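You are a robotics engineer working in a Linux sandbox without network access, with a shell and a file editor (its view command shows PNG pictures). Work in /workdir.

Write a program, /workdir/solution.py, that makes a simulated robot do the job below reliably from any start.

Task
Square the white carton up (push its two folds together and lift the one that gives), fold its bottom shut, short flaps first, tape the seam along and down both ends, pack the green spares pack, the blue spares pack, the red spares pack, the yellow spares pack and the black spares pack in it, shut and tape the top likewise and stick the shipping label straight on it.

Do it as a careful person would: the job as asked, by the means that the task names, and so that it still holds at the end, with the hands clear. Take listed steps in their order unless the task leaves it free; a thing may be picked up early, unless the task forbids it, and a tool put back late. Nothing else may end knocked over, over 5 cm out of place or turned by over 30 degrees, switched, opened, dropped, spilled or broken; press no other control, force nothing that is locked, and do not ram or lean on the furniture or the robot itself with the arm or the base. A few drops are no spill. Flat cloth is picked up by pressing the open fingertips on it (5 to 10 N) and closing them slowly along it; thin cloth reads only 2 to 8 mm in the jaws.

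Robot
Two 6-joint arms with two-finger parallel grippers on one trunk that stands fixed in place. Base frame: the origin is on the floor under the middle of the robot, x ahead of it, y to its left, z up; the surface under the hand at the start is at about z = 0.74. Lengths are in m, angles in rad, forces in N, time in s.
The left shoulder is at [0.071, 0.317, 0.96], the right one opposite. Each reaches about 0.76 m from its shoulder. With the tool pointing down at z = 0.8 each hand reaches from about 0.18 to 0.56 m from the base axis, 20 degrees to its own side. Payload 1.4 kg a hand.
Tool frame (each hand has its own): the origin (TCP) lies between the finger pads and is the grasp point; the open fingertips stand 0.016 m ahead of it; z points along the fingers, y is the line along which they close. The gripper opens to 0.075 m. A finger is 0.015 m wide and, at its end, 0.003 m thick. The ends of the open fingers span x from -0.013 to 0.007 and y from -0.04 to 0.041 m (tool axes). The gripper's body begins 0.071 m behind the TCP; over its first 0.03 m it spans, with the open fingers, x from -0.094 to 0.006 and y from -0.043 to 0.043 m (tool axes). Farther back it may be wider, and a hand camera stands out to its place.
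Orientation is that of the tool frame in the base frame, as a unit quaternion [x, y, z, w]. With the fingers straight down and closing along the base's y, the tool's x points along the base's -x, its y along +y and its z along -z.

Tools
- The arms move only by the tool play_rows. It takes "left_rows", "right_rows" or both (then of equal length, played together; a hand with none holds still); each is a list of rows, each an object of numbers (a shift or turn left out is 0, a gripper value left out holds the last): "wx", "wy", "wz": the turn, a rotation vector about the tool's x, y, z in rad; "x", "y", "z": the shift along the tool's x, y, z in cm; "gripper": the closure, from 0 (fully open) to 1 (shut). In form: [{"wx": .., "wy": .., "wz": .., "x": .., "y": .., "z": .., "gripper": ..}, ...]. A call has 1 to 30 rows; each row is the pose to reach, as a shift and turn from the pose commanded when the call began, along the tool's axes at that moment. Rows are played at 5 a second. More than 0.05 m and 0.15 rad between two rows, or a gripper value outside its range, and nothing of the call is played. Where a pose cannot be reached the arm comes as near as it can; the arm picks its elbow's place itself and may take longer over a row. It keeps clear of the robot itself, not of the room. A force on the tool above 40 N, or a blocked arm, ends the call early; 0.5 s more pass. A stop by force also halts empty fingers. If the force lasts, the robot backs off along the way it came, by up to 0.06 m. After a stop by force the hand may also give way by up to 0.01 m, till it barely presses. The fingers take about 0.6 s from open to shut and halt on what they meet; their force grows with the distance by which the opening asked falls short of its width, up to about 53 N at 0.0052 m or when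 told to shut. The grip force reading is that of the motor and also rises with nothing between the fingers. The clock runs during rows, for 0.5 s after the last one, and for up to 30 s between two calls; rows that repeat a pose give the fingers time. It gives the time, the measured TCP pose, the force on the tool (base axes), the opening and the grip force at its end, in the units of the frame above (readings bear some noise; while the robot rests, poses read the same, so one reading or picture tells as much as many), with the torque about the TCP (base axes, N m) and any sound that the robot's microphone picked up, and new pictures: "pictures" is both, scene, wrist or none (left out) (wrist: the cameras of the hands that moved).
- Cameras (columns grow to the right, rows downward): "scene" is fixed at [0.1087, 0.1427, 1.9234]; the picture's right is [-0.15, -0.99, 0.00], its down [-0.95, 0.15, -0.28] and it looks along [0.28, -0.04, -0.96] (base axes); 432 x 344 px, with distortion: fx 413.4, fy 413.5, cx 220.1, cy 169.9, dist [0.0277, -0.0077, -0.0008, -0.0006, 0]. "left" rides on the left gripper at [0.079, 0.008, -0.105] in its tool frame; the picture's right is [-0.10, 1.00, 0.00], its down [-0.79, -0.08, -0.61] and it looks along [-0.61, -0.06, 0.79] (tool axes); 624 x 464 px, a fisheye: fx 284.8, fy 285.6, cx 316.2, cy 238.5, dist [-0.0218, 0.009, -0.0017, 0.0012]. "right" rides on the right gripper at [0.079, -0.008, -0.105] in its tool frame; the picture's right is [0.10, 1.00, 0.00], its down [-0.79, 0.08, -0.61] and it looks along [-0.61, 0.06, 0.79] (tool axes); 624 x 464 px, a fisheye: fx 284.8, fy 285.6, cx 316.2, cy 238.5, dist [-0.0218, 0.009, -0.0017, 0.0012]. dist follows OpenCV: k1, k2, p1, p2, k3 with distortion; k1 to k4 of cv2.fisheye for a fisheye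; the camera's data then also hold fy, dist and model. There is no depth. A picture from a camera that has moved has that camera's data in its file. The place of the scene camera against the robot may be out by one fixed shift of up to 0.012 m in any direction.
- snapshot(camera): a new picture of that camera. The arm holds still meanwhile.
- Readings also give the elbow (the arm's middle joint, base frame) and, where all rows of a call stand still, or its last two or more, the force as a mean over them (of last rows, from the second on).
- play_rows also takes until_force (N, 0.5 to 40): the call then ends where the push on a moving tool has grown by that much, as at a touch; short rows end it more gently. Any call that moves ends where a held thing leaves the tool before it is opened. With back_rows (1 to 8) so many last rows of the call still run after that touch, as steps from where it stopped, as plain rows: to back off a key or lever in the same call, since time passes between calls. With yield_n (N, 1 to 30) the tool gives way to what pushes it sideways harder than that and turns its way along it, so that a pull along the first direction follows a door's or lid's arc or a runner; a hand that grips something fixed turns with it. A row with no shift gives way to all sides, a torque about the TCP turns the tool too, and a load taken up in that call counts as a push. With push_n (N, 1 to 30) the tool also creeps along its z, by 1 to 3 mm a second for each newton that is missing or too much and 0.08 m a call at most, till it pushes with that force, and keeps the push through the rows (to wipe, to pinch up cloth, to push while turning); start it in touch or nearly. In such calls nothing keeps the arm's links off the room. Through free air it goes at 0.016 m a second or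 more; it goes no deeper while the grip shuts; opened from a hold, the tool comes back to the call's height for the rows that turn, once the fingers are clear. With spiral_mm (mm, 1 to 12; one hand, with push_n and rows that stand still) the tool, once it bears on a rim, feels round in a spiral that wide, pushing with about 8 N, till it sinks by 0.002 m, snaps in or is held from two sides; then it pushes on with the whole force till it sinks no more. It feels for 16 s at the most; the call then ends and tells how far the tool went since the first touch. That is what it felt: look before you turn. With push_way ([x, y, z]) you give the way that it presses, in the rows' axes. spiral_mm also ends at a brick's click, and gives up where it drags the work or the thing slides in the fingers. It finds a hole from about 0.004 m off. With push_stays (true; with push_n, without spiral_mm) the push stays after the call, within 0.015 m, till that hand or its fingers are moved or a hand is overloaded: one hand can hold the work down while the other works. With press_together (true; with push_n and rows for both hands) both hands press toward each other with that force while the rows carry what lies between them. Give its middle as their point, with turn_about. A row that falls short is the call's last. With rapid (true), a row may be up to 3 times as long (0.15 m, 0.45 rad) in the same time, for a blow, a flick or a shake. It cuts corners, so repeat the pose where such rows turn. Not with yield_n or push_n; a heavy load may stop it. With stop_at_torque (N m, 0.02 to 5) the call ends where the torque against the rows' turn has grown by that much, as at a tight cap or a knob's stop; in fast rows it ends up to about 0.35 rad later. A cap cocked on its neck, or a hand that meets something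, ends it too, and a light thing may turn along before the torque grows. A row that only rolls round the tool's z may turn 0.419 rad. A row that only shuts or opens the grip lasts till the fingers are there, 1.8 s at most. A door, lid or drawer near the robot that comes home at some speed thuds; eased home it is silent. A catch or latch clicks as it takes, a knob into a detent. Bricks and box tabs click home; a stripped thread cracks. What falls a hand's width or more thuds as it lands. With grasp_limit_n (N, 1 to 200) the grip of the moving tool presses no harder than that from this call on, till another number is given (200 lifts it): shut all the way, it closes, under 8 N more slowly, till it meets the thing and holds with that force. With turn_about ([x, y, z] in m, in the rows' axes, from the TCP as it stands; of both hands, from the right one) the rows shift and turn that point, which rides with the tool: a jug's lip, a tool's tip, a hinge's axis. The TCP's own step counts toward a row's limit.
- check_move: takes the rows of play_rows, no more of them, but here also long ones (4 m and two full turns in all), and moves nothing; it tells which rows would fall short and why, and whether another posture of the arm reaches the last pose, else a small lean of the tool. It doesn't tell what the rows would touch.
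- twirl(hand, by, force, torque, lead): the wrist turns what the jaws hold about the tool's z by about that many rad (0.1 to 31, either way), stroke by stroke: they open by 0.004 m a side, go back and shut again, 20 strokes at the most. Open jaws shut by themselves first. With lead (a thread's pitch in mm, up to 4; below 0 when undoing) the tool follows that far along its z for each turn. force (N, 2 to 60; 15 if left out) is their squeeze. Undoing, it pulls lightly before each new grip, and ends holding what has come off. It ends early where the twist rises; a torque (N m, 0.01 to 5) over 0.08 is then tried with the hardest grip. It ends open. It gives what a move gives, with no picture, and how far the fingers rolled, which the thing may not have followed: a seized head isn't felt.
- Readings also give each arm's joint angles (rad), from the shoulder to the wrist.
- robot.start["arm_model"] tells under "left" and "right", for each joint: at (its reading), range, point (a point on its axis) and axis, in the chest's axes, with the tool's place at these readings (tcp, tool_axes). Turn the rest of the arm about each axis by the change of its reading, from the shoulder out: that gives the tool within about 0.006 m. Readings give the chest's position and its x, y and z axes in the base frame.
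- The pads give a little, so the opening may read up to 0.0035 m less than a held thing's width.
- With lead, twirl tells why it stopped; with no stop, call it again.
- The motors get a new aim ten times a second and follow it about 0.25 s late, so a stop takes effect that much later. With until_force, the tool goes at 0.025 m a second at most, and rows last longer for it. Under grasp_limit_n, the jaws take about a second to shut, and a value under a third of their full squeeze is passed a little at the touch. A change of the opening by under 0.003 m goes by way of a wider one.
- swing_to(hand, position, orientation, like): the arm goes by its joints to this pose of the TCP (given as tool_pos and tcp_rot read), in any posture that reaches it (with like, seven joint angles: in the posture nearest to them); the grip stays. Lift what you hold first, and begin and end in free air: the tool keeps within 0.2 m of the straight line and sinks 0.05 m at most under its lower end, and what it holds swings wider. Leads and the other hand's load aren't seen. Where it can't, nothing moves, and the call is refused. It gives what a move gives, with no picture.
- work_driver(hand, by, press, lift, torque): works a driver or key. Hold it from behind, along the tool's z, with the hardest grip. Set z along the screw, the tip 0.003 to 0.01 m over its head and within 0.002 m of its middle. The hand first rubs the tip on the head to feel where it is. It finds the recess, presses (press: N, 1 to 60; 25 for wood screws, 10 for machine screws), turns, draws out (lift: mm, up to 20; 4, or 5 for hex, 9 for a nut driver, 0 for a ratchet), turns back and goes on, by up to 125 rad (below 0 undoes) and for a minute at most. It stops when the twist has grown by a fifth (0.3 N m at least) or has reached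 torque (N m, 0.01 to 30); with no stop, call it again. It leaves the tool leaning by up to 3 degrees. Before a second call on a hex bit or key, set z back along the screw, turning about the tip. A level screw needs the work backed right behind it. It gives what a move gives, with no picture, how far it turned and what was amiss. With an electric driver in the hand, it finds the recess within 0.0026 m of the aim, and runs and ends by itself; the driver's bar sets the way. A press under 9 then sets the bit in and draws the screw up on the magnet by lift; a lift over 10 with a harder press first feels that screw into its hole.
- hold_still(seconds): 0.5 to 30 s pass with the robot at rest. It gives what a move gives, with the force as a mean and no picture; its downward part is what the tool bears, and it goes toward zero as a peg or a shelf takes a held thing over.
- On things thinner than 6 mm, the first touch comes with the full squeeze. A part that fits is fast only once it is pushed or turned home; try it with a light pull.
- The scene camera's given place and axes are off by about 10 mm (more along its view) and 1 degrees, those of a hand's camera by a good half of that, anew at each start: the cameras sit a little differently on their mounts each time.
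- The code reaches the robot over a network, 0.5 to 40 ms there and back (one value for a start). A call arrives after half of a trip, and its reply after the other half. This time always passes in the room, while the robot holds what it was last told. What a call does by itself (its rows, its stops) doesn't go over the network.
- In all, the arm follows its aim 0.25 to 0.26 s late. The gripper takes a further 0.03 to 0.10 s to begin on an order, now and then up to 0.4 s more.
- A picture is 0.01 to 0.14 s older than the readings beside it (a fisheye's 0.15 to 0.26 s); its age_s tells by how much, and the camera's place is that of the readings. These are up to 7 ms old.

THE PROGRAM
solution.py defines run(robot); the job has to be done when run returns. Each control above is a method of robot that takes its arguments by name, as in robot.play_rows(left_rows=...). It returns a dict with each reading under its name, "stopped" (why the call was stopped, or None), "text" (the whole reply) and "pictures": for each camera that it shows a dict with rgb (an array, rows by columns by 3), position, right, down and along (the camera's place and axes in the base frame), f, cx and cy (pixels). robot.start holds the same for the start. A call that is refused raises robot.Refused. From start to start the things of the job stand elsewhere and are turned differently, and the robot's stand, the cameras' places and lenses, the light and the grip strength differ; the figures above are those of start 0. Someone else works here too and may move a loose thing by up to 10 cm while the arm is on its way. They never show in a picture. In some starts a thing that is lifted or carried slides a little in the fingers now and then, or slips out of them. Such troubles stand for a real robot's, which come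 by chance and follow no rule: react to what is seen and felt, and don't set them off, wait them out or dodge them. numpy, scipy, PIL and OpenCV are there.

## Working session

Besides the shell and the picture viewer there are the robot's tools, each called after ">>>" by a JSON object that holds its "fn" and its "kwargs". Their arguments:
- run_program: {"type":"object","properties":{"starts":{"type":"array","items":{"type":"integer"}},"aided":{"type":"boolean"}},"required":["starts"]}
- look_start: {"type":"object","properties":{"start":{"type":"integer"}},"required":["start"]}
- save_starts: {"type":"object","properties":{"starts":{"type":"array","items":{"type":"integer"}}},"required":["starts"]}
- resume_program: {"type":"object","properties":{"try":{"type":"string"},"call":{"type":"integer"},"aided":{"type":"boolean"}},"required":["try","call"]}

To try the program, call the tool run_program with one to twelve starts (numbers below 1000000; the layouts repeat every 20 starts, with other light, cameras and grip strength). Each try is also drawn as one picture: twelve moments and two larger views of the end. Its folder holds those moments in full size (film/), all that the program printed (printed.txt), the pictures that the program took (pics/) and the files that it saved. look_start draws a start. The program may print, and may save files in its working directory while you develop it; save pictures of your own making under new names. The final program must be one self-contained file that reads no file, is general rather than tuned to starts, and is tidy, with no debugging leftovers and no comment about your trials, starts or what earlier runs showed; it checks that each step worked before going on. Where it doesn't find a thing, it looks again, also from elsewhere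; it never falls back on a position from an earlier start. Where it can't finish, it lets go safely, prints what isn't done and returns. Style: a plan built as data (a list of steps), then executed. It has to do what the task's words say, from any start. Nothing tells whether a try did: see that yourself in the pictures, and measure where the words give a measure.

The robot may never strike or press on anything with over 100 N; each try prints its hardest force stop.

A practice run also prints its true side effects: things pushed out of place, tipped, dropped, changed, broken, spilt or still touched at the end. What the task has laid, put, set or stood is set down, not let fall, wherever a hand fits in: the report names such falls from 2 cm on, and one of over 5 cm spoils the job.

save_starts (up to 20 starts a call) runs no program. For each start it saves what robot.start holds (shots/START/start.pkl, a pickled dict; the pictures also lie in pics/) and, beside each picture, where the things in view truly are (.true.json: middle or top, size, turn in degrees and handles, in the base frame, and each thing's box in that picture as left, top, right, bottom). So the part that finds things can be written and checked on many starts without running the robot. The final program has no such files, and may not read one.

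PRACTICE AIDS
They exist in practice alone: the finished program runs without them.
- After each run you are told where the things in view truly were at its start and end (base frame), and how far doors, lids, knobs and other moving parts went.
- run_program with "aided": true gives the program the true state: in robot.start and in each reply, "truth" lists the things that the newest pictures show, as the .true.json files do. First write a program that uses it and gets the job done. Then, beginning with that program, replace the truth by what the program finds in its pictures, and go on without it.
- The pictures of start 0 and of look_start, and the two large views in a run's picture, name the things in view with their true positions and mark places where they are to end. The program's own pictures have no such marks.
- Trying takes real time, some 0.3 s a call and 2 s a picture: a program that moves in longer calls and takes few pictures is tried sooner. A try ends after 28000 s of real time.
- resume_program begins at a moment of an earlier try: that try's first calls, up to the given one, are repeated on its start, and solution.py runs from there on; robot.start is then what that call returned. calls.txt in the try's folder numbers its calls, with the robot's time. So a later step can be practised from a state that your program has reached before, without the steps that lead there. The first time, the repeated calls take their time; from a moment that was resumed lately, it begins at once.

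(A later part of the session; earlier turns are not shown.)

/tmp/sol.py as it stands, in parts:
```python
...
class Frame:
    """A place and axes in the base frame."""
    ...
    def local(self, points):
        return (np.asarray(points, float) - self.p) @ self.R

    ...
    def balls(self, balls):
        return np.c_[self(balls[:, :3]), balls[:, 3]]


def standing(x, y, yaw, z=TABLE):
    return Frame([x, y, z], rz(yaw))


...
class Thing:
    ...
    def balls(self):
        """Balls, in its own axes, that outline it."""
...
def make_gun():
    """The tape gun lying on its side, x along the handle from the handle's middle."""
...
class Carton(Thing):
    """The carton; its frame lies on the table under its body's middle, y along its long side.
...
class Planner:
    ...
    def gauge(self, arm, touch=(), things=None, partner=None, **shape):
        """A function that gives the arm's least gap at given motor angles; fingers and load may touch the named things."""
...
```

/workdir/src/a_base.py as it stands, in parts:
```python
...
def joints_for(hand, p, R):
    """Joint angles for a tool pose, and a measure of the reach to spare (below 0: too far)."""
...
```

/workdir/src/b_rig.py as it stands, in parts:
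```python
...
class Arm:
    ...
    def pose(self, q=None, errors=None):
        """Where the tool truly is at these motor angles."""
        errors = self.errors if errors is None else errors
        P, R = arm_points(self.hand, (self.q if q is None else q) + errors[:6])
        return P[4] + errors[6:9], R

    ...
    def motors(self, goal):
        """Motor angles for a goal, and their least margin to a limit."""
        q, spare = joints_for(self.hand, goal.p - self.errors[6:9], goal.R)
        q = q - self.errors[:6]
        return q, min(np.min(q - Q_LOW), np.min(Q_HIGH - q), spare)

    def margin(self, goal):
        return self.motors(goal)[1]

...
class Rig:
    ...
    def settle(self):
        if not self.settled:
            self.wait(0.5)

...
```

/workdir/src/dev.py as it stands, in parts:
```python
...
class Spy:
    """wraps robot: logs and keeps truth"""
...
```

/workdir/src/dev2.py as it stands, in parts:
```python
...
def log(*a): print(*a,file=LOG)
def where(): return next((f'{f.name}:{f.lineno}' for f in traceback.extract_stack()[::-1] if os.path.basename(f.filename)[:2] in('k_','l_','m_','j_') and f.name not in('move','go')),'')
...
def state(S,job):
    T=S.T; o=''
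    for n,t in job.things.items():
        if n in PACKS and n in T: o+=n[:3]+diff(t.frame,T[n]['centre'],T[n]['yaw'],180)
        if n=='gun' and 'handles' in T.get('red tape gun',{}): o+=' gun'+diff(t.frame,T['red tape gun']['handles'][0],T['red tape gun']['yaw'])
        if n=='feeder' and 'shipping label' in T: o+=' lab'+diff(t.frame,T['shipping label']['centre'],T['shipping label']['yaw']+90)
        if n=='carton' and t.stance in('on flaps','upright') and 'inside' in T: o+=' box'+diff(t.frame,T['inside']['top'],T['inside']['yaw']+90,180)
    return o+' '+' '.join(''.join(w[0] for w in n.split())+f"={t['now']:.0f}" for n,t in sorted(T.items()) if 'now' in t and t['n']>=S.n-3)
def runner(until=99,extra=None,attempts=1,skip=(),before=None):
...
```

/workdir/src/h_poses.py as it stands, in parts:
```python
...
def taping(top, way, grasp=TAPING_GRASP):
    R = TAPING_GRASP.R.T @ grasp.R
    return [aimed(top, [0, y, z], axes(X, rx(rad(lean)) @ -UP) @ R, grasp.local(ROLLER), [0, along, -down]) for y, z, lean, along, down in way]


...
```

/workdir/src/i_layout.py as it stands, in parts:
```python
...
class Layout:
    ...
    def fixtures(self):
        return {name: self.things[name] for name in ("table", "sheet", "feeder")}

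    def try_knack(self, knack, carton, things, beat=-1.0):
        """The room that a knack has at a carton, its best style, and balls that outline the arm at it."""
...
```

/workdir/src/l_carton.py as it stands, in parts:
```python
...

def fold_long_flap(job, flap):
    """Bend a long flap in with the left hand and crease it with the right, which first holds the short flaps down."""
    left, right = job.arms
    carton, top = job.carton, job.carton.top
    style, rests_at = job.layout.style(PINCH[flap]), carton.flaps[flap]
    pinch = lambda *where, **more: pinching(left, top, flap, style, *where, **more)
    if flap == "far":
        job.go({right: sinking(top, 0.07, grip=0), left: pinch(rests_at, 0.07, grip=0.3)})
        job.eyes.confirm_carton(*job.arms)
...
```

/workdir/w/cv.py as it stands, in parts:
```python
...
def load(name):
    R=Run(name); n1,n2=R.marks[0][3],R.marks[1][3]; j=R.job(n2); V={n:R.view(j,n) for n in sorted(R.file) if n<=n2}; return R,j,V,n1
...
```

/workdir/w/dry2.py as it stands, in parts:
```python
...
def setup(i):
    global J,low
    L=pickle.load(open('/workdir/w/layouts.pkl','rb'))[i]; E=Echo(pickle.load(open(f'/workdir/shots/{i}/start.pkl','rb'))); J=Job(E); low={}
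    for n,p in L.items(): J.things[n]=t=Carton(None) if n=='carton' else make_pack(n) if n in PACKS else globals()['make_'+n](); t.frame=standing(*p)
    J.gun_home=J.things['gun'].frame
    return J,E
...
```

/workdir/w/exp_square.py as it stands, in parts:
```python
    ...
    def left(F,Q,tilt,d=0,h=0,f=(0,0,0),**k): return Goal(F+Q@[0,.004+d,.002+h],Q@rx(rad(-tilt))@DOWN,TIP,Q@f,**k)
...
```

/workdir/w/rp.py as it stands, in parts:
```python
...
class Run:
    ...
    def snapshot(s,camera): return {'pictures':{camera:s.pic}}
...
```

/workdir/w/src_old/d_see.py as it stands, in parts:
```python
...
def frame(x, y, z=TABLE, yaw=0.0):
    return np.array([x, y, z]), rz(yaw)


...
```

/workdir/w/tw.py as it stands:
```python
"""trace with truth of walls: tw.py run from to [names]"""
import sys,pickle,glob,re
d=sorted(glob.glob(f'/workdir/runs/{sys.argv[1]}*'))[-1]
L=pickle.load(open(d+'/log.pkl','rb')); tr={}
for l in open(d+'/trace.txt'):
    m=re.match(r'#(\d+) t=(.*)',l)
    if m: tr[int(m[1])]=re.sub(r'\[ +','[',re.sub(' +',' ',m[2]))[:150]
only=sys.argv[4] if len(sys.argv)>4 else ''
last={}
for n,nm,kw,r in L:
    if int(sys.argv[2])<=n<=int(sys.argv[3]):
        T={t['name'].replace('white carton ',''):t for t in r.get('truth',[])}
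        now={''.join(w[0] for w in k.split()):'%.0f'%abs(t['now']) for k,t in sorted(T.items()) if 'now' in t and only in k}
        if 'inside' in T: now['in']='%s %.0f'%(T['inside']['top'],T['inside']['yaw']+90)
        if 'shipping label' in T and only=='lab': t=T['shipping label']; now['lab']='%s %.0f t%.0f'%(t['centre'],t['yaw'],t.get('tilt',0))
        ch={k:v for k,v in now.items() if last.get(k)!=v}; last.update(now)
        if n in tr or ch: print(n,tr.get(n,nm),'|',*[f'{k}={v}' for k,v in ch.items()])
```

```bash
cd /workdir; cat > w/inh.py <<'E'
"""a thing's true place, in a hand's read axes: inh.py run hand name from to"""
import sys; sys.path[:0]=['/workdir/src']
from dev2 import *
d=sorted(glob.glob(f'/workdir/runs/{sys.argv[1]}*'))[-1]; h,k=sys.argv[2:4]; k={'gun':'red tape gun'}.get(k,k); last=None
for n,nm,kw,r in pickle.load(open(d+'/log.pkl','rb')):
    if 'left_tool_pos' not in r or not int(sys.argv[4])<=n<=int(sys.argv[5]): continue
    class R: start=r; Refused=None
    t=Spy(R).T.get(k); H=Frame(r[h+'_tool_pos'],Rot.from_quat(r[h+'_tcp_rot']).as_matrix())
    if t:
        o=(str(t['centre']),t['yaw'],t.get('tilt'),str((H.local(t['centre'])*1000).round()),str((H.local(t['handles'][0])*1000).round()) if 'handles' in t else '',round(r[h+'_finger_force']))
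        if o!=last: print(n,r['clock'],*o)
        last=o
E
python w/inh.py 084_start37 left yellow 100 122; python w/inh.py 084_start36 right gun 268 299; python w/slips.py 084_start36 | cut -c200-1200
```

```text
101 152.9 [0.471, 0.262, 0.755] 79.0 0 [12.  2.  9.]  0
102 153.9 [0.471, 0.262, 0.755] 79.0 0 [12.  1.  8.]  59
103 155.0 [0.471, 0.261, 0.788] 79.0 0 [13.  0. 10.]  59
104 157.1 [0.448, 0.3, 0.755] 82.0 0 [-91.  57.  46.]  40
105 157.9 [0.448, 0.3, 0.755] 82.0 0 [-91.  56.  47.]  40
107 160.4 [0.448, 0.3, 0.755] 82.0 0 [-138.  116.  234.]  40
108 166.9 [0.448, 0.3, 0.755] 82.0 0 [102. -62.  92.]  0
109 168.0 [0.448, 0.3, 0.755] 82.0 0 [104. -57.  91.]  0
111 172.6 [0.448, 0.3, 0.755] 82.0 0 [-153.    8.   91.]  0
112 174.8 [0.448, 0.3, 0.755] 82.0 0 [-90.  99. 126.]  0
113 175.8 [0.448, 0.3, 0.755] 82.0 0 [-91.  99. 126.]  0
115 178.6 [0.448, 0.3, 0.755] 82.0 0 [-138.  111.  233.]  0
116 185.1 [0.448, 0.3, 0.755] 82.0 0 [-6. -5. 88.]  0
117 186.1 [0.448, 0.3, 0.755] 82.0 0 [-5. -2. 88.]  0
119 188.0 [0.448, 0.3, 0.755] 82.0 0 [-2. -2. 13.]  0
120 189.4 [0.448, 0.3, 0.755] 82.0 0 [-2. -0. 13.]  58
121 190.6 [0.449, 0.301, 0.788] 83.0 0 [-2.  1. 14.]  60
122 193.7 [0.439, 0.366, 0.755] 30.0 0 [ -6. -52.  52.]  45
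268 468.9 [0.37, -0.327, 0.769] -61.0 0 [ 48. -12.  79.] [-46.   1.  75.] 0
269 469.9 [0.37, -0.327, 0.769] -61.0 0 [ 47. -10.  79.] [-47.   2.  75.] 0
271 471.7 [0.37, -0.327, 0.769] -61.0 0 [ 50. -15.   4.] [-44.  -1.   1.] 0
272 472.8 [0.369, -0.327, 0.769] -60.0 0 [ 50. -12.   4.] [-45.   1.   0.] 50
273 473.9 [0.372, -0.326, 0.804] -60.0 0 [ 49. -12.   5.] [-46.   1.   2.] 50
274 480.6 [0.436, -0.33, 0.927] -78.0 79 [39. -8. 63.] [-36.   5.   6.] 50
275 483.9 [0.481, -0.298, 0.992] 26.0 111 [ 51. -13.  46.] [-36.   1.  10.] 50
276 485.7 [0.481, -0.277, 0.984] 36.0 110 [ 50. -18.  46.] [-37.  -3.  10.] 50
277 492.2 [0.482, -0.189, 1.054] 37.0 111 [ 48. -15.  49.] [-39.  -1.  13.] 50
278 494.1 [0.482, -0.15, 1.032] 50.0 110 [ 48. -15.  49.] [-39.  -1.  12.] 50
279 496.9 [0.469, -0.161, 0.988] 53.0 104 [ 50. -17.  49.] [-36.  -2.  13.] 50
280 500.2 [0.469, -0.161, 0.987] 53.0 104 [ 51. -17.  49.] [-36.  -2.  13.] 50
281 506.7 [0.476, 0.093, 1.052] -59.0 105 [ 55. -11.  54.] [-32.   5.  21.] 50
282 508.4 [0.477, 0.133, 1.027] -64.0 102 [ 55. -11.  56.] [-32.   6.  22.] 50
283 513.7 [0.476, 0.132, 1.028] -64.0 102 [ 55. -10.  55.] [-32.   6.  21.] 50
284 515.4 [0.477, 0.133, 1.03] -64.0 102 [ 54. -10.  55.] [-33.   7.  22.] 50
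286 517.0 [0.478, 0.138, 1.032] -63.0 103 [ 55. -10.  55.] [-32.   6.  22.] 50
287 517.9 [0.483, 0.146, 1.019] -66.0 101 [ 54. -11.  58.] [-33.   6.  23.] 50
288 520.6 [0.48, 0.167, 0.991] -61.0 104 [ 54. -10.  60.] [-32.   6.  21.] 50
289 522.0 [0.479, 0.167, 0.989] -61.0 104 [ 54. -10.  60.] [-32.   7.  22.] 50
290 525.8 [0.48, 0.17, 0.989] -60.0 104 [54. -9. 60.] [-32.   7.  21.] 50
291 529.1 [0.477, 0.186, 1.035] -39.0 112 [ 56. -12.  58.] [-30.   5.  20.] 50
292 536.0 [0.348, -0.339, 0.84] -62.0 23 [ 47. -13.  53.] [-39.   1.  15.] 50
293 537.1 [0.365, -0.349, 0.777] -62.0 4 [ 59. -11.  36.] [-34.   2.  24.] 50
294 539.2 [0.374, -0.347, 0.773] -61.0 6 [ 61. -13.  23.] [-33.   1.  26.] 50
295 539.9 [0.374, -0.347, 0.773] -61.0 6 [ 61. -13.  24.] [-33.   1.  26.] 50
296 542.4 [0.374, -0.347, 0.773] -62.0 6 [ 62. -13.  24.] [-33.   0.  26.] 51
297 543.2 [0.373, -0.346, 0.773] -62.0 6 [ 61. -12.  24.] [-34.   1.  27.] 50
298 543.9 [0.378, -0.336, 0.785] -61.0 3 [ 59. -12.  26.] [-36.   1.  26.] 50
299 545.3 [0.374, -0.339, 0.773] -60.0 6 [ 60. -13.  21.] [-33.   1.  27.] 50
 -22.   0.]] [#133-134 red moved [ 0. 14.  0.]] [#133-134 black moved [-109.   79.    0.]] [#180 stopped in row 20 (right hand): the held thing lef] [#274 red tape gun slid [-11.   4.  59.] tilt 79] [#275 red tape gun slid [ 13.  -5. -17.] tilt 111] [#280-281 inside moved [-13.   7.   0.]] [#287-288 red tape gun moved [ -3.  21. -28.]] [#290-291 inside moved [-8. -9.  0.]] [#290-291 red tape gun moved [-3. 16. 46.]] [#293 red tape gun slid [ 11.   2. -17.] tilt 4] [#294 stopped in row 4 (right hand): the force on the to] [#294 red tape gun slid [  2.  -2. -13.] tilt 6] [#299 stopped in row 4 (right hand): the force on the to] 
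```

```bash
cd /workdir; cat src/d_see.py src/c_cam.py; cat > solution.py <<'E'
import sys; sys.path.insert(0,'/workdir/src')
from dev2 import *
def before(S,job):
    play=Rig.play
    def fine(g,paths,**k):
        if where() in('tape_seam:263',):
            a=g.right; P=paths[a]; g.settle(); S.snapshot(camera='right')
            for i in range(0,len(P),4):
                play(g,{a:P[i:i+4]},**k); t=S.T['red tape gun']; H=Frame(*a.pose())
                print(S.n,g.last['clock'],H.p,H.R[:,2].round(1),(H.local(t['centre'])*1000).round(),(H.local(t['handles'][0])*1000).round(),np.round(g.last['right_contact_force']))
            g.settle(); S.snapshot(camera='right'); raise Exception
        else: play(g,paths,**k)
    Rig.play=fine
run=runner(attempts=1,before=before)
E
```

```text
from c_cam import *
from e_world import *

CELL = 0.003
GREENNESS, WARMTH = np.float32([-0.6, 1, -0.4]), np.float32([1, 0, -1])
CARD_TINT = np.float32([0.37, 0.25, 0.33])
HUES = {"red": (0, 24), "tape": (32, 16), "yellow": (49, 16), "green": (135, 40), "blue": (212, 30)}


def near(value, width):
    return np.clip(2 - 2 * np.abs(value) / width, 0, 1)


def ramp(value, zero, one):
    return np.clip((value - zero) / (one - zero), 0, 1)


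def log_colours(rgb, blur):
    return np.log(cv2.GaussianBlur(rgb.astype(np.float32), (0, 0), blur) + 2)


def table_colour(camera):
    """The colour that the bare table has in this camera: the commonest pale green at table height."""
    seen = camera.sample(grid(np.arange(0.2, 0.7, 0.005), np.arange(-0.45, 0.6, 0.005), TABLE), log_colours(camera.rgb, 1.5)).reshape(-1, 3)
    seen = seen[(seen[:, 1] > np.log(60)) & (np.abs(seen @ WARMTH + 0.07) < 0.25)]
    counts, bins = np.histogram(seen @ GREENNESS, np.arange(0.08, 0.22, 0.005))
    like = np.abs(seen @ GREENNESS - bins[np.argmax(np.convolve(counts, np.ones(5), "same"))]) < 0.02
    return np.median(seen[like], 0)


class View(Camera):
    """A hand's picture with maps (0 to 255) of what looks like bare table, white card and so on, and of what is not hidden."""

    def __init__(self, arm, picture, table):
        super().__init__(picture, *arm.camera(arm.q))
        self.arm, self.q = arm, arm.q
        self.log = log_colours(self.rgb, 0.7) - table
        tint = cv2.GaussianBlur(self.log, (0, 0), 0.8)
        green, warm, light = tint @ GREENNESS, tint @ WARMTH, tint[..., 1]
        hue, depth, value = cv2.split(cv2.cvtColor(np.exp(self.log - CARD_TINT), cv2.COLOR_RGB2HSV))
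        maps = {look: near(wrap(hue - middle, 360), width) * ramp(depth, 0.27, 0.42) * ramp(value, 0.1, 0.18) for look, (middle, width) in HUES.items()}
        maps["table"] = ramp(green, -0.06, -0.02) * ramp(green, 0.105, 0.06) * near(warm, 0.2) * near(light + 0.2, 0.9)
        maps["wall"] = ramp(green, -0.02, -0.055) * ramp(green, -0.2, -0.16) * near(warm, 0.5) * ramp(light, -0.85, -0.6)
        maps["card"] = near(green + 0.115, 0.085) * near(warm - 0.03, 0.25) * ramp(light, -0.5, -0.3)
        maps["black"] = ramp(value, 0.5, 0.35) * ramp(depth, 0.5, 0.35) * (1 - maps["table"])
        maps["pale"] = ramp(value, 0.5, 0.7) * ramp(depth, 0.4, 0.25) * (1 - maps["table"])
        self.maps = {look: np.uint8(255 * share) for look, share in maps.items()}
        self.maps.update({"not " + look: 255 - self.maps[look] for look in ("table", "card", "red")})
        self.clear = cv2.erode(np.uint8(self.rgb.max(2) > 7), np.ones((3, 3)))

    def cover(self, *bodies):
        """A mask of the pixels that convex bodies, given by their corners, cover."""
        mask = np.zeros_like(self.clear)
        for corners in bodies:
            points = np.linspace(corners[:, None], corners, 9).reshape(-1, 3)
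            sight = (points - self.p) @ self.R
            points = points[sight[:, 2] > 0.1 * np.linalg.norm(sight, axis=1)]
            if len(points) > 2:
                cv2.fillConvexPoly(mask, cv2.convexHull(self.pixels(points).astype(np.int32)), 1)
        return mask

    def hide(self, *bodies):
        self.clear &= ~self.cover(*bodies)

    def hide_balls(self, balls):
        for ball, distance in zip(balls, np.linalg.norm(balls[:, :3] - self.p, axis=1)):
            if (ball[:3] - self.p) @ self.R[:, 2] > 0.1 * distance:
                cv2.circle(self.clear, self.pixels(ball[:3]).astype(int).tolist(), int(self.f[0] * (ball[3] + 0.012) / distance), 0, -1)

    def shows(self, look, points):
        """How much each point of a grid looks like this (0 to 1), or nan where it is hidden."""
        return np.where(self.sample(points, self.clear), self.sample(points, self.maps[look]) / 255, np.nan)

    def silhouette(self, corners):
        """The pairs of corners that bound a convex body in this picture."""
        d = corners - self.p
        d /= np.linalg.norm(d, axis=1)[:, None]
        d = d @ axes(d.sum(0), self.R[:, 0] + self.R[:, 1] * 0.01)
        hull = cv2.convexHull((1000 * d[:, :2] / np.maximum(d[:, 2:], 0.02)).astype(np.float32), returnPoints=False)[:, 0]
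        return np.c_[hull, np.roll(hull, -1)]

    def within(self, corners):
        """A mask of the pixels inside a convex body's silhouette, which the lens bends."""
        ends = corners[self.silhouette(corners)]
        rim = self.pixels(np.linspace(ends[:, 0], ends[:, 1], 12, axis=1).reshape(-1, 3))
        return cv2.fillPoly(np.zeros_like(self.clear), [rim.astype(np.int32)], 1) & self.cover(corners)

    def edges(self, frame, outline, reach):
        """Where the picture shows an outline: the edges' ends (in the frame's axes) and the rays to them (camera axes)."""
        corners, inside, outside = outline
        ends = corners[self.silhouette(frame(corners))]
        counts = np.round(np.linalg.norm(ends[:, 1] - ends[:, 0], axis=1) / 0.008).astype(int)
        share = np.concatenate([(np.arange(n) + 1) / (n + 1) for n in counts])[:, None]
        ends = np.repeat(ends, counts, axis=0)
        a, b = frame(ends[:, 0]), frame(ends[:, 1])
        uv = self.pixels(a + share * (b - a))
        along = self.pixels(a + (share + 1e-3) * (b - a)) - uv
        normal = along[:, ::-1] * [1, -1] / np.linalg.norm(along, axis=1)[:, None]
        steps = np.arange(-reach, reach + 1.0)

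        def across(image, offset):
            at = (uv[:, None] + normal[:, None] * (steps + offset)[:, None]).astype(np.float32)
            return cv2.remap(image, at[..., 0], at[..., 1], cv2.INTER_LINEAR).astype(float)

        inner, outer = (np.array([sum(across(self.maps[look], side * k) for k in (2.5, 3.5, 5)) / 765 for look in (inside, outside)]) for side in (-1, 1))
        contrast = (inner[0] - outer[0] + outer[1] - inner[1]) / 2
        slope = np.linalg.norm(across(self.log, 0.7) - across(self.log, -0.7), axis=2)
        worth = (np.minimum(inner[0], outer[1]) > 0.45) * (contrast - 0.25) * np.sqrt(slope) * (1 - 0.3 * (steps / reach) ** 2) * across(self.clear, 0)
        row, best = np.arange(len(uv)), np.argmax(worth[:, 1:-1], 1) + 1
        low, top, high = (slope[row, best + k] for k in (-1, 0, 1))
        found = (worth[row, best] > 0) & (top > 0.03)
        shift = steps[best] + np.clip(0.5 * (high - low) / np.maximum(2 * top - low - high, 1e-6), -1, 1)
        return ends[found], self.rays(uv + normal * shift[:, None])[found]


def search(views, pattern, low, high, yaws):
    """How well (0 to 1) the views show a pattern at the best place in an area, and that place."""
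    pad = int(max(np.linalg.norm(points, axis=1).max() for *_, points in pattern) / CELL) + 2
    xs, ys = (a + CELL * np.arange(-pad, (b - a) / CELL + pad) for a, b in zip(low, high))
    layers = {}
    for height in {height for _, height, _ in pattern}:
        cells, looks = grid(xs, ys, TABLE + height), {look for look, level, _ in pattern if level == height}
        sums, weight = dict.fromkeys(looks, 0.003), 0.01
        for view in views:
            sight, uv = cells - view.p, view.pixels(cells).astype(np.float32)
            worth = cv2.remap(view.clear, uv, None, cv2.INTER_NEAREST) * np.minimum(0.285 * sight[..., 2] / np.sum(sight ** 2, -1), 1) ** 2
            sums = {look: sums[look] + worth / 255 * cv2.remap(view.maps[look], uv, None, cv2.INTER_LINEAR) for look in looks}
            weight = weight + worth
        layers.update({(look, height): np.float32(sums[look] / weight) for look in looks})
    best = -1, None
    for yaw in yaws:
        match = 1
        for look, height, points in pattern:
            kernel = np.zeros((2 * pad + 1,) * 2, np.float32)
            np.add.at(kernel, tuple(np.round(points @ rz(yaw).T / CELL + pad).astype(int).T[:2]), 1 / len(points))
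            match = match * np.maximum(cv2.matchTemplate(layers[look, height], kernel, cv2.TM_CCORR), 0) ** (1 / len(pattern))
        i, j = np.unravel_index(np.argmax(match), match.shape)
        if match[i, j] > best[0]:
            best = match[i, j], standing(xs[i + pad], ys[j + pad], yaw)
    return best


def fit(views, things, reaches, extra=np.zeros(0), place_cameras=lambda extra: []):
    """Shift and turn things on the table, and with them any unknowns of the cameras, till their outlines match the views.

    place_cameras applies those unknowns and gives how unlikely they are. The result is, for each thing, how many points
    of its outline match.
    """
    start = np.array([[*thing.frame.p[:2], thing.frame.yaw] for thing in things])
    levels = np.array([thing.frame.p[2] for thing in things])
    values = np.r_[start.ravel(), extra]
    for reach in reaches:
        found = [(i, k, *view.edges(thing.frame, outline, reach)) for i, view in enumerate(views) for k, thing in enumerate(things) for outline in thing.outlines]
        of_view, of_thing = (np.concatenate([np.full(len(item[3]), item[n]) for item in found]) for n in (0, 1))
        ends, rays = (np.concatenate([item[n] for item in found]) for n in (2, 3))

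        def misses(values):
            x, y, yaw = values[:start.size].reshape(-1, 3)[of_thing].T[..., None]
            c, s = np.cos(yaw), np.sin(yaw)
            sight = np.stack([x + c * ends[..., 0] - s * ends[..., 1], y + s * ends[..., 0] + c * ends[..., 1], levels[of_thing, None] + ends[..., 2]], -1)
            sight -= np.array([view.p for view in views])[of_view, None]
            normal = np.cross(sight[:, 0], sight[:, 1])
            return 290 * np.einsum("ni,nij,nj->n", normal, np.array([view.R for view in views])[of_view], rays) / np.linalg.norm(normal, axis=1)

        def residuals(values, weights):
            doubts = place_cameras(values[start.size:])
            return np.r_[weights * misses(values), doubts, ((values[:start.size].reshape(-1, 3) - start) / [0.03, 0.03, 0.3]).ravel()]

        for _ in range(4):
            weights = 0.5 / np.hypot(reach / 6, misses(values))
            r = residuals(values, weights)
            J = np.array([residuals(values + step, weights) - r for step in 1e-6 * np.eye(len(values))]).T / 1e-6
            values = values - np.linalg.solve(J.T @ J, J.T @ r)
            place_cameras(values[start.size:])
        for thing, place, level in zip(things, values[:start.size].reshape(-1, 3), levels):
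            thing.frame = standing(*place, level)
    return np.bincount(of_thing, np.abs(misses(values)) < 2, len(things))
from a_base import *


class Camera:
    """A fisheye picture with its lens and its place in the base frame."""

    def __init__(self, picture, p, R):
        self.rgb, self.p, self.R = np.ascontiguousarray(picture["rgb"]), p, R
        self.f = np.array([picture["f"], picture.get("fy", picture["f"])])
        self.c = np.array([picture["cx"], picture["cy"]])
        self.k = np.r_[1, picture.get("dist", [])][::-1]

    def pixels(self, points):
        v = (np.asarray(points, float) - self.p) @ self.R
        r = np.hypot(v[..., 0], v[..., 1]) + 1e-12
        angle = np.arctan2(r, v[..., 2])
        return v[..., :2] * (angle * np.polyval(self.k, np.minimum(angle, 1.5) ** 2) / r)[..., None] * self.f + self.c

    def rays(self, pixels):
        """Unit rays through pixels, in the camera's axes."""
        n = (pixels - self.c) / self.f
        angle = r = np.linalg.norm(n, axis=1) + 1e-12
        for _ in range(6):
            angle = r / np.polyval(self.k, np.minimum(angle, 1.5) ** 2)
        return np.c_[n * (np.sin(angle) / r)[:, None], np.cos(angle)]

    def sample(self, points, image):
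        uv = self.pixels(points).astype(np.float32)
        return cv2.remap(image, uv[..., 0], uv[..., 1], cv2.INTER_LINEAR)
```

>>> {"fn": "resume_program", "kwargs": {"try": "084_start36", "call": 262, "aided": true}}

```text
start 36: the program ran to its end; ended at 477 s after 15 calls; force stops 0; side effects: ship gun on the floor; ship carton back bottom is still touched; ship carton front bottom is still touched; picture: runs/085_start36/film.png
truly, at the start (base frame, m): white carton middle [0.476, 0.16, 0.742], turned -70.0 degrees; spares pack middle [0.686, 0.369, 0.76], turned 11.0 degrees; white carton inside top [0.434, 0.145, 0.828], turned -70.0 degrees; spares pack middle [0.485, 0.375, 0.756], turned -86.0 degrees; spares pack middle [0.682, 0.24, 0.753], turned -3.0 degrees; spares pack middle [0.391, 0.522, 0.755], turned -72.0 degrees; spares pack middle [0.704, 0.141, 0.752], turned 159.0 degrees; shipping label middle [0.635, -0.356, 0.815], turned -96.0 degrees; white carton back bottom flap middle [0.445, -0.031, 0.752], turned to 0.0 degrees (shut 90.0, open 0.0); white carton front bottom flap middle [0.388, 0.128, 0.742], turned to 0.0 degrees (shut 90.0, open 0.0); white carton left bottom flap middle [0.38, 0.163, 0.749], turned to 0.0 degrees (shut 90.0, open 0.0); white carton back wall middle [0.534, 0.0, 0.752], turned to 178.0 degrees (shut 90.0, open 0.0); white carton left wall middle [0.464, 0.193, 0.749], turned to 2.0 degrees (shut 90.0, open 0.0); white carton left top flap middle [0.549, 0.224, 0.749], turned to 0.0 degrees (shut 90.0, open 0.0); red tape gun middle [0.513, -0.206, 0.769], turned 2.0 degrees; white carton front top flap middle [0.564, 0.192, 0.742], turned to 0.0 degrees (shut 90.0, open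 0.0)
truly, at the end (base frame, m): white carton middle [0.351, -0.062, 0.876], turned -88.0 degrees; spares pack middle [0.686, 0.369, 0.76], turned 11.0 degrees; white carton inside top [0.438, -0.058, 0.921], turned -88.0 degrees; spares pack middle [0.48, 0.447, 0.756], turned -150.0 degrees; spares pack middle [0.643, 0.31, 0.753], turned -21.0 degrees; spares pack middle [0.391, 0.522, 0.755], turned -72.0 degrees; spares pack middle [0.531, 0.375, 0.752], turned -180.0 degrees; shipping label middle [0.635, -0.356, 0.815], turned -96.0 degrees; white carton left bottom flap middle [0.435, 0.02, 0.923], turned to 90.0 degrees (shut 90.0, open 0.0); white carton left wall middle [0.433, 0.063, 0.876], turned to 89.6 degrees (shut 90.0, open 0.0); white carton front bottom flap middle [0.395, -0.06, 0.927], turned to 90.3 degrees (shut 90.0, open 0.0); white carton back bottom flap middle [0.482, -0.057, 0.927], turned to 90.3 degrees (shut 90.0, open 0.0); white carton back wall middle [0.525, -0.055, 0.876], turned to 90.4 degrees (shut 90.0, open 0.0); white carton left top flap middle [0.433, 0.063, 0.786], turned to 0.0 degrees (shut 90.0, open 0.0); white carton right bottom flap middle [0.442, -0.137, 0.923], turned to 90.0 degrees (shut 90.0, open 0.0); white carton right wall middle [0.444, -0.18, 0.876], turned to 89.6 degrees (shut 90.0, open 0.0)
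truly, parts that move: white carton back bottom flap turns from 90 (shut) to 0 (open) degrees: 0 at the start, 0 to 90.3 on the way, 90.3 at the end; white carton front bottom flap turns from 90 (shut) to 0 (open) degrees: 0 at the start, -0.9 to 90.3 on the way, 90.3 at the end; white carton left bottom flap turns from 90 (shut) to 0 (open) degrees: 0 at the start, 0 to 134.3 on the way, 90 at the end; white carton back wall turns from 90 (shut) to 0 (open) degrees: 178 at the start, 45.3 to 178 on the way, 90.4 at the end; white carton left wall turns from 90 (shut) to 0 (open) degrees: 2 at the start, 2 to 134.7 on the way, 89.6 at the end; white carton left top flap turns from 90 (shut) to 0 (open) degrees: 0 at the start, 0 to 0 on the way, 0 at the end; white carton front top flap turns from 90 (shut) to 0 (open) degrees: 0 at the start, -3.7 to 3.1 on the way, -3.7 at the end; white carton back top flap turns from 90 (shut) to 0 (open) degrees: 0 at the start, -0.4 to 5.8 on the way, 5.8 at the end
276 476.5 [ 0.313 -0.276  0.902] [ 0. -0. -1.] [ -8.  14. 118.] [-96.  49. 117.] [ 1. -0. -2.]

 ['tape_seam:263', 'go:26', 'go:132', 'move:158', 'fine:9', 'play:17', 'play:183', 'check_stop:134'] Trouble('the move was stopped: stopped in row 3 (right hand): the held thing left the tool; the commanded pose is now the measured one')
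t 477.4 real 22
```

```bash
cd /workdir; cat > /tmp/t7.py <<'E'
import sys; sys.path[:0]=['/workdir/src']
from dev2 import *
for r in('084_start35','084_start36','084_start38'):
    j=pickle.loads(pickle.load(open(f'/workdir/runs/{r}/job.pkl','rb'))[-1][2]); a=j.right
    print(r,'err',np.degrees(a.errors[:6]).round(1),np.degrees(j.left.errors[:6]).round(1),[(n,c.frame.p[:2].round(2).tolist(),round(np.degrees(c.frame.yaw))) for n,c in j.layout.stations.items() if n in('bottom','top')])
    for c in(j.layout.stations['bottom'],):
        print('  ',[(k.hand[0]+':'+k.what.replace('the ','')[:10],round(j.layout.try_knack(k,c,j.layout.fixtures())[0]*1000)) for k in STATIONS['bottom'][1] if j.layout.try_knack(k,c,j.layout.fixtures())[0]<.024])
    c=Carton(standing(.45,-.042,rad(2)),'on flaps')
    for w in TAPE_ON[1:]+TAPE_DOWN[:5]+TAPE_EASE:
        g=taping(c.top,[w])[0]; print('     ',w[:3],a.motors(g)[0].round(2),round(joints_for('right',g.p,g.R)[1],2)) if r[-1]=='8' else 0
E
python /tmp/t7.py; python w/tw.py 084_start38 171 247 xx | grep "in=" | sed 's/ [LR] e.*|/ /' | awk '{printf "%s; ",$0}' | sed 's/fold_long_flap/flf/g; s/, 0.921//g; s/  */ /g'
```

```text
084_start35 err [ 0.1  1.5  0.9 -2.7 -0.2  0.1] [-0.4 -0.1  0.2 -1.6 -1.4 -1. ] [('bottom', [0.47, -0.04], 10), ('top', [0.49, -0.06], 4)]
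   [('l:pinch near', 22), ('l:pinch far ', 0), ('r:fold a sho', 14), ('l:hold carto', 18)]
084_start36 err [-0.4  0.6  0.5 -0.7 -2.2  1.6] [ 0.2  0.5  0.  -0.3 -0.5  0.9] [('bottom', [0.43, -0.06], 4), ('top', [0.49, -0.1], 0)]
   [('r:run tape g', 21), ('l:pinch near', 14), ('l:pinch far ', 6), ('l:hold carto', 14)]
084_start38 err [ 0.4  0.6  0.7  1.8  0.1 -0. ] [-0.3  0.8 -0.1 -0.3 -0.2  1.2] [('bottom', [0.45, -0.06], 4), ('top', [0.49, -0.08], 0)]
   [('r:run tape g', 24), ('l:pinch near', 15), ('l:pinch far ', 6), ('l:hold carto', 13)]
      (0.085, 0.014, -62) [ 1.2   0.99  0.93 -0.4   1.17 -1.08] 0.31
      (0.112, 0.014, -62) [ 1.22  1.18  0.56 -0.22  1.19 -1.08] 0.04
      (0.114, 0.022, -60) [ 1.22  1.16  0.54 -0.18  1.19 -1.05] 0.03
      (0.142, 0.018, -56) [ 1.23  1.31  0.23 -0.02  1.2  -0.98] -0.18
      (0.146, -0.014, -54) [ 1.23  1.35  0.23 -0.07  1.2  -0.94] -0.09
      (0.136, -0.014, -54) [ 1.22  1.22  0.49 -0.2   1.19 -0.94] 0.01
      (0.143, -0.058, -54) [ 1.22  1.3   0.52 -0.3   1.2  -0.94] 0.03
174 snapshot | in=[0.421, 0.002] 1; 177 291 shift:149 in=[0.422, 0.001, 0.922] 1; 178 293 shift:153 in=[0.447, -0.057, 0.923] 4; 179 294 shift:154 in=[0.447, -0.056] 4; 190 316 fold_short_flaps:175 in=[0.452, -0.051] 4; 202 346 flf:194 in=[0.457, -0.05] 4; 203 348 flf:197 in=[0.459, -0.05] 4; 204 349 flf:198 in=[0.456, -0.05] 4; 205 351 flf:202 in=[0.44, -0.051] 2; 206 353 flf:205 in=[0.444, -0.049] 2; 207 356 flf:206 in=[0.446, -0.048] 3; 208 357 flf:211 in=[0.448, -0.047] 3; 209 359 flf:212 in=[0.448, -0.046] 3; 210 360 flf:213 in=[0.45, -0.046] 3; 212 362 flf:215 in=[0.45, -0.045] 3; 213 365 flf:196 in=[0.451, -0.045] 3; 214 367 flf:197 in=[0.451, -0.045] 4; 215 368 flf:198 in=[0.452, -0.045] 3; 216 370 flf:202 in=[0.453, -0.05] 0; 217 372 flf:208 in=[0.448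, -0.05] 0; 218 373 flf:211 in=[0.447, -0.049] 1; 219 374 flf:212 in=[0.448, -0.048] 1; 220 376 flf:213 in=[0.45, -0.048] 1; 221 377 flf:214 in=[0.449, -0.042] 2; 222 378 flf:215 in=[0.453, -0.042] 2; 223 385 hold_seam:224 in=[0.455, -0.042] 2; 224 387 hold_seam:225 in=[0.455, -0.041] 2; 225 388 hold_seam:226 in=[0.454, -0.041] 2; 226 play_rows | in=[0.453, -0.041] 2; 234 406 take:59 in=[0.453, -0.042] 2; 238 416 tape_seam:264 in=[0.453, -0.041] 2; 239 play_rows | in=[0.453, -0.042] 2; 240 424 tape_seam:265 in=[0.453, -0.041] 2; 241 427 tape_seam:266 in=[0.452, -0.042] 2; 242 430 stand_by:245 in=[0.451, -0.042] 2; 243 play_rows | in=[0.449, -0.042] 2; 247 446 tape_seam:271 in=[0.452, -0.042] 2; 
```

```bash
cd /workdir; cat > /tmp/t8.py <<'E'
import sys; sys.path[:0]=['/workdir/w']
from dry2 import *
J,E=setup(0); a=J.right
for st,x,y,yaw in(('on flaps',.45,-.06,2),('on flaps',.45,-.04,0),('on flaps',.43,-.04,0),('on flaps',.47,-.02,0),('upright',.47,-.08,0),('upright',.45,-.06,0),('upright',.49,-.06,0),('upright',.47,-.03,0)):
    c=Carton(standing(x,y,rad(yaw)),st,shut=90); print(st,x,y,yaw)
    for tilt in(0,8,16):
        G=Frame([0.045,0,ROLL[2]],ry(rad(tilt))@rz(np.pi)@DOWN); b=make_gun().balls(); B=np.c_[G.local(b[:,:3]),b[:,3]]
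        g=J.planner.gauge(a,('carton',),{'carton':c},NOTHING,width=.022,burden=B)
        K=taping(c.top,TAPE_START+TAPE_STICK[1:]+TAPE_UP[2::5]+TAPE_ON+TAPE_DOWN[2:4]+TAPE_EASE+TAPE_CUT,G)
        print('  ',tilt,'m',' '.join('%3d'%(a.margin(k)*100) for k in K),' gap',' '.join('%3d'%(g(a.motors(k)[0])*1000) for k in K))
E
python /tmp/t8.py
```

```text
on flaps 0.45 -0.06 2
   0 m  42  40  64  58  69  39   0   9  21  41  14  gap  86  61 106  68  98  79  64  73  72  61  88
   8 m  32  31  52  50  69  52  28  35  45  49  34  gap  75  49  88  51  79  64  89  76  54  43  92
   16 m  11   7  42  27  35  66  51  56  58  37  45  gap  69  41  73  37  64  54  81  60  40  29  90
on flaps 0.45 -0.04 0
   0 m  40  39  63  61  61  19 -31 -22 -10  37 -16  gap  86  61 106  68  98  79  55  49  39  61  59
   8 m  30  29  51  53  61  45  -2   4  14  45   3  gap  75  49  88  51  79  64  50  59  54  43  64
   16 m  11   6  41  22  32  63  21  27  34  44  14  gap  69  41  73  37  64  54  79  60  40  29  68
on flaps 0.43 -0.04 0
   0 m  34  33  59  55  57  27 -23 -14  -2  33  -8  gap  86  61 106  68  98  79  56  50  39  61  60
   8 m  24  23  46  48  57  45   5  12  22  42  11  gap  75  49  88  51  79  64  67  69  54  43  74
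   16 m  13   7  36  20  28  60  29  34  41  38  21  gap  69  41  73  37  64  54  81  60  40  29  74
on flaps 0.47 -0.02 0
   0 m  47  46  69  70  62 -10 -62 -53 -41  13 -46  gap  86  61 106  68  98  51  54  48  38  61  58
   8 m  37  37  58  57  62  17 -32 -25 -16  34 -26  gap  75  49  88  51  79  64  49  43  32  43  48
   16 m   9   5  48  22  35  41  -7  -2   5  46 -15  gap  69  41  73  37  64  54  45  38  40  29  40
upright 0.47 -0.08 0
   0 m  27  22  41  40  73  41  20  24  27  43  36  gap  56  56 106  68  98  79  69  65  56  56  74
   8 m  -9 -14  33  13  36  55  43  45  46  44  46  gap  56  49  88  51  79  64  78  72  54  43  74
   16 m -46 -49   1 -19   1  44  58  50  41  18  35  gap  55  41  73  37  64  54  81  60  40  29  73
upright 0.45 -0.06 0
   0 m  21  20  35  37  65  36   8  12  16  38  25  gap  56  56 106  68  98  79  57  55  48  56  74
   8 m -13 -18  26  11  34  50  31  33  34  45  37  gap  56  49  88  51  79  64  71  65  54  43  73
   16 m -53 -56   0 -24  -2  46  51  51  45  18  37  gap  38  35  73  37  64  54  77  60  40  29  66
upright 0.49 -0.06 0
   0 m  28  24  49  46  73  34 -10  -6  -2  45   6  gap  56  56 106  68  98  73  35  29  15  56  58
   8 m  -6  -9  35  16  40  56  13  15  17  53  19  gap  56  49  88  51  79  64  57  52  42  43  61
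   16 m -39 -42   1 -14   6  54  33  33  32  29  24  gap  56  41  73  37  64  54  68  60  40  29  56
upright 0.47 -0.03 0
   0 m  27  23  43  46  64  14 -33 -29 -25  38 -15  gap  56  56 106  68  98  58  35  27   8  56  39
   8 m  -9 -13  35  14  39  37  -8  -6  -5  48  -2  gap  56  49  88  51  79  64  29  16  -2  43  27
   16 m -45 -48   0 -18   3  57  12  12  11  33   1  gap  56  41  73  37  64  54  50  43  31  29  26
```

```bash
cd /workdir; for a in "084_start35 160 181" "084_start36 221 243" "084_start38 185 206"; do python w/tw.py $a "bottom flap" | grep "bf=" | sed 's/ F\[/F[/g; s/ w[0-9.]* / /g; s/fold_long_flap/flf/; s/fold_short_flaps/fsf/; s/ m[0-9.-]* / /g; s/in=.*//' | cut -c1-150; echo; done; ls runs/084_start35/pics | sed -n '60,80p' | tr '\n' ' '
```

```text
160 play_rows | fbf=1 lbf=0 rbf=0 
161 292 fsf:173 L e[-1 1 -3]F[4 0 0] R e[0 -1 1]F[-4 1 -1]  | bbf=0
165 298 fsf:175 L e[-1 -2 0]F[3 -3 3] R e[0 2 1]F[-1 2 3]  | fbf=2 lbf=134 rbf=130 
166 hold_still | rbf=132
167 313 fsf:179 L e[1 -1 -1]F[4 -2 1] R e[3 0 0]F[-5 1 -2]  | bbf=2 lbf=81 rbf=80
177 329 flf:194 R e[7 1 13]F[0 0 27]  | bbf=1 fbf=5 rbf=88 
178 330 flf:197 L e[-2 1 1]F[-4 0 0]  | fbf=8 
180 334 flf:202 L e[-5 -2 3]F[-2 3 5]  | bbf=56 fbf=0 lbf=92 rbf=105 
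181 335 flf:205 R e[4 0 1]F[-4 -3 -2]  | lbf=90 rbf=92 

221 play_rows | bbf=0 fbf=0 lbf=0 rbf=0 
226 379 fsf:175 L e[-1 -3 2]F[0 -3 3] R e[-1 3 1]F[-1 2 4]  | lbf=133 rbf=129 
227 hold_still | lbf=134 rbf=131
228 393 fsf:179 L e[0 0 -1]F[4 -1 3] R e[2 0 -1]F[0 1 -2]  | lbf=81 rbf=79 
239 411 flf:194 R e[-6 -2 -4]F[0 0 4]  | lbf=104 rbf=106
240 412 flf:197 L e[-2 0 0]F[-5 0 -1]  | rbf=107
242 416 flf:202 L e[0 -1 3]F[-1 1 5]  | bbf=56 lbf=103 rbf=108 
243 417 flf:205 R e[2 3 1]F[-3 -3 -1]  | bbf=57 lbf=87 rbf=88 

185 play_rows | bbf=0 fbf=1 lbf=0 rbf=1 
190 316 fsf:175 L e[-2 -3 1]F[2 -3 2] R e[-1 2 1]F[-1 2 3]  | lbf=130 rbf=133 
191 hold_still | lbf=131 rbf=135
192 331 fsf:179 L e[1 0 -1]F[4 -2 1] R e[1 0 0]F[-2 1 -2]  | bbf=1 lbf=79 rbf=81
202 346 flf:194 R e[-1 -3 14]F[0 -1 37]  | fbf=2 lbf=78 rbf=89 
204 349 flf:198 L e[2 0 -1]F[-1 0 1]  | bbf=2 fbf=0 rbf=88 
205 351 flf:202 L e[-6 -4 2]F[-1 2 4]  | bbf=55 fbf=1 lbf=90 rbf=109 
206 353 flf:205 R e[2 2 3]F[-4 -3 -2]  | bbf=56 lbf=87 rbf=89 

133_left.png 134_right.json 134_right.png 137_left.json 137_left.png 138_right.json 138_right.png 162_left.json 162_left.png 163_right.json 163_right.png 166_left.json 166_left.png 167_right.json 167_right.png 174_left.json 174_left.png 175_right.json 175_right.png 178_left.json 178_left.png 
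```

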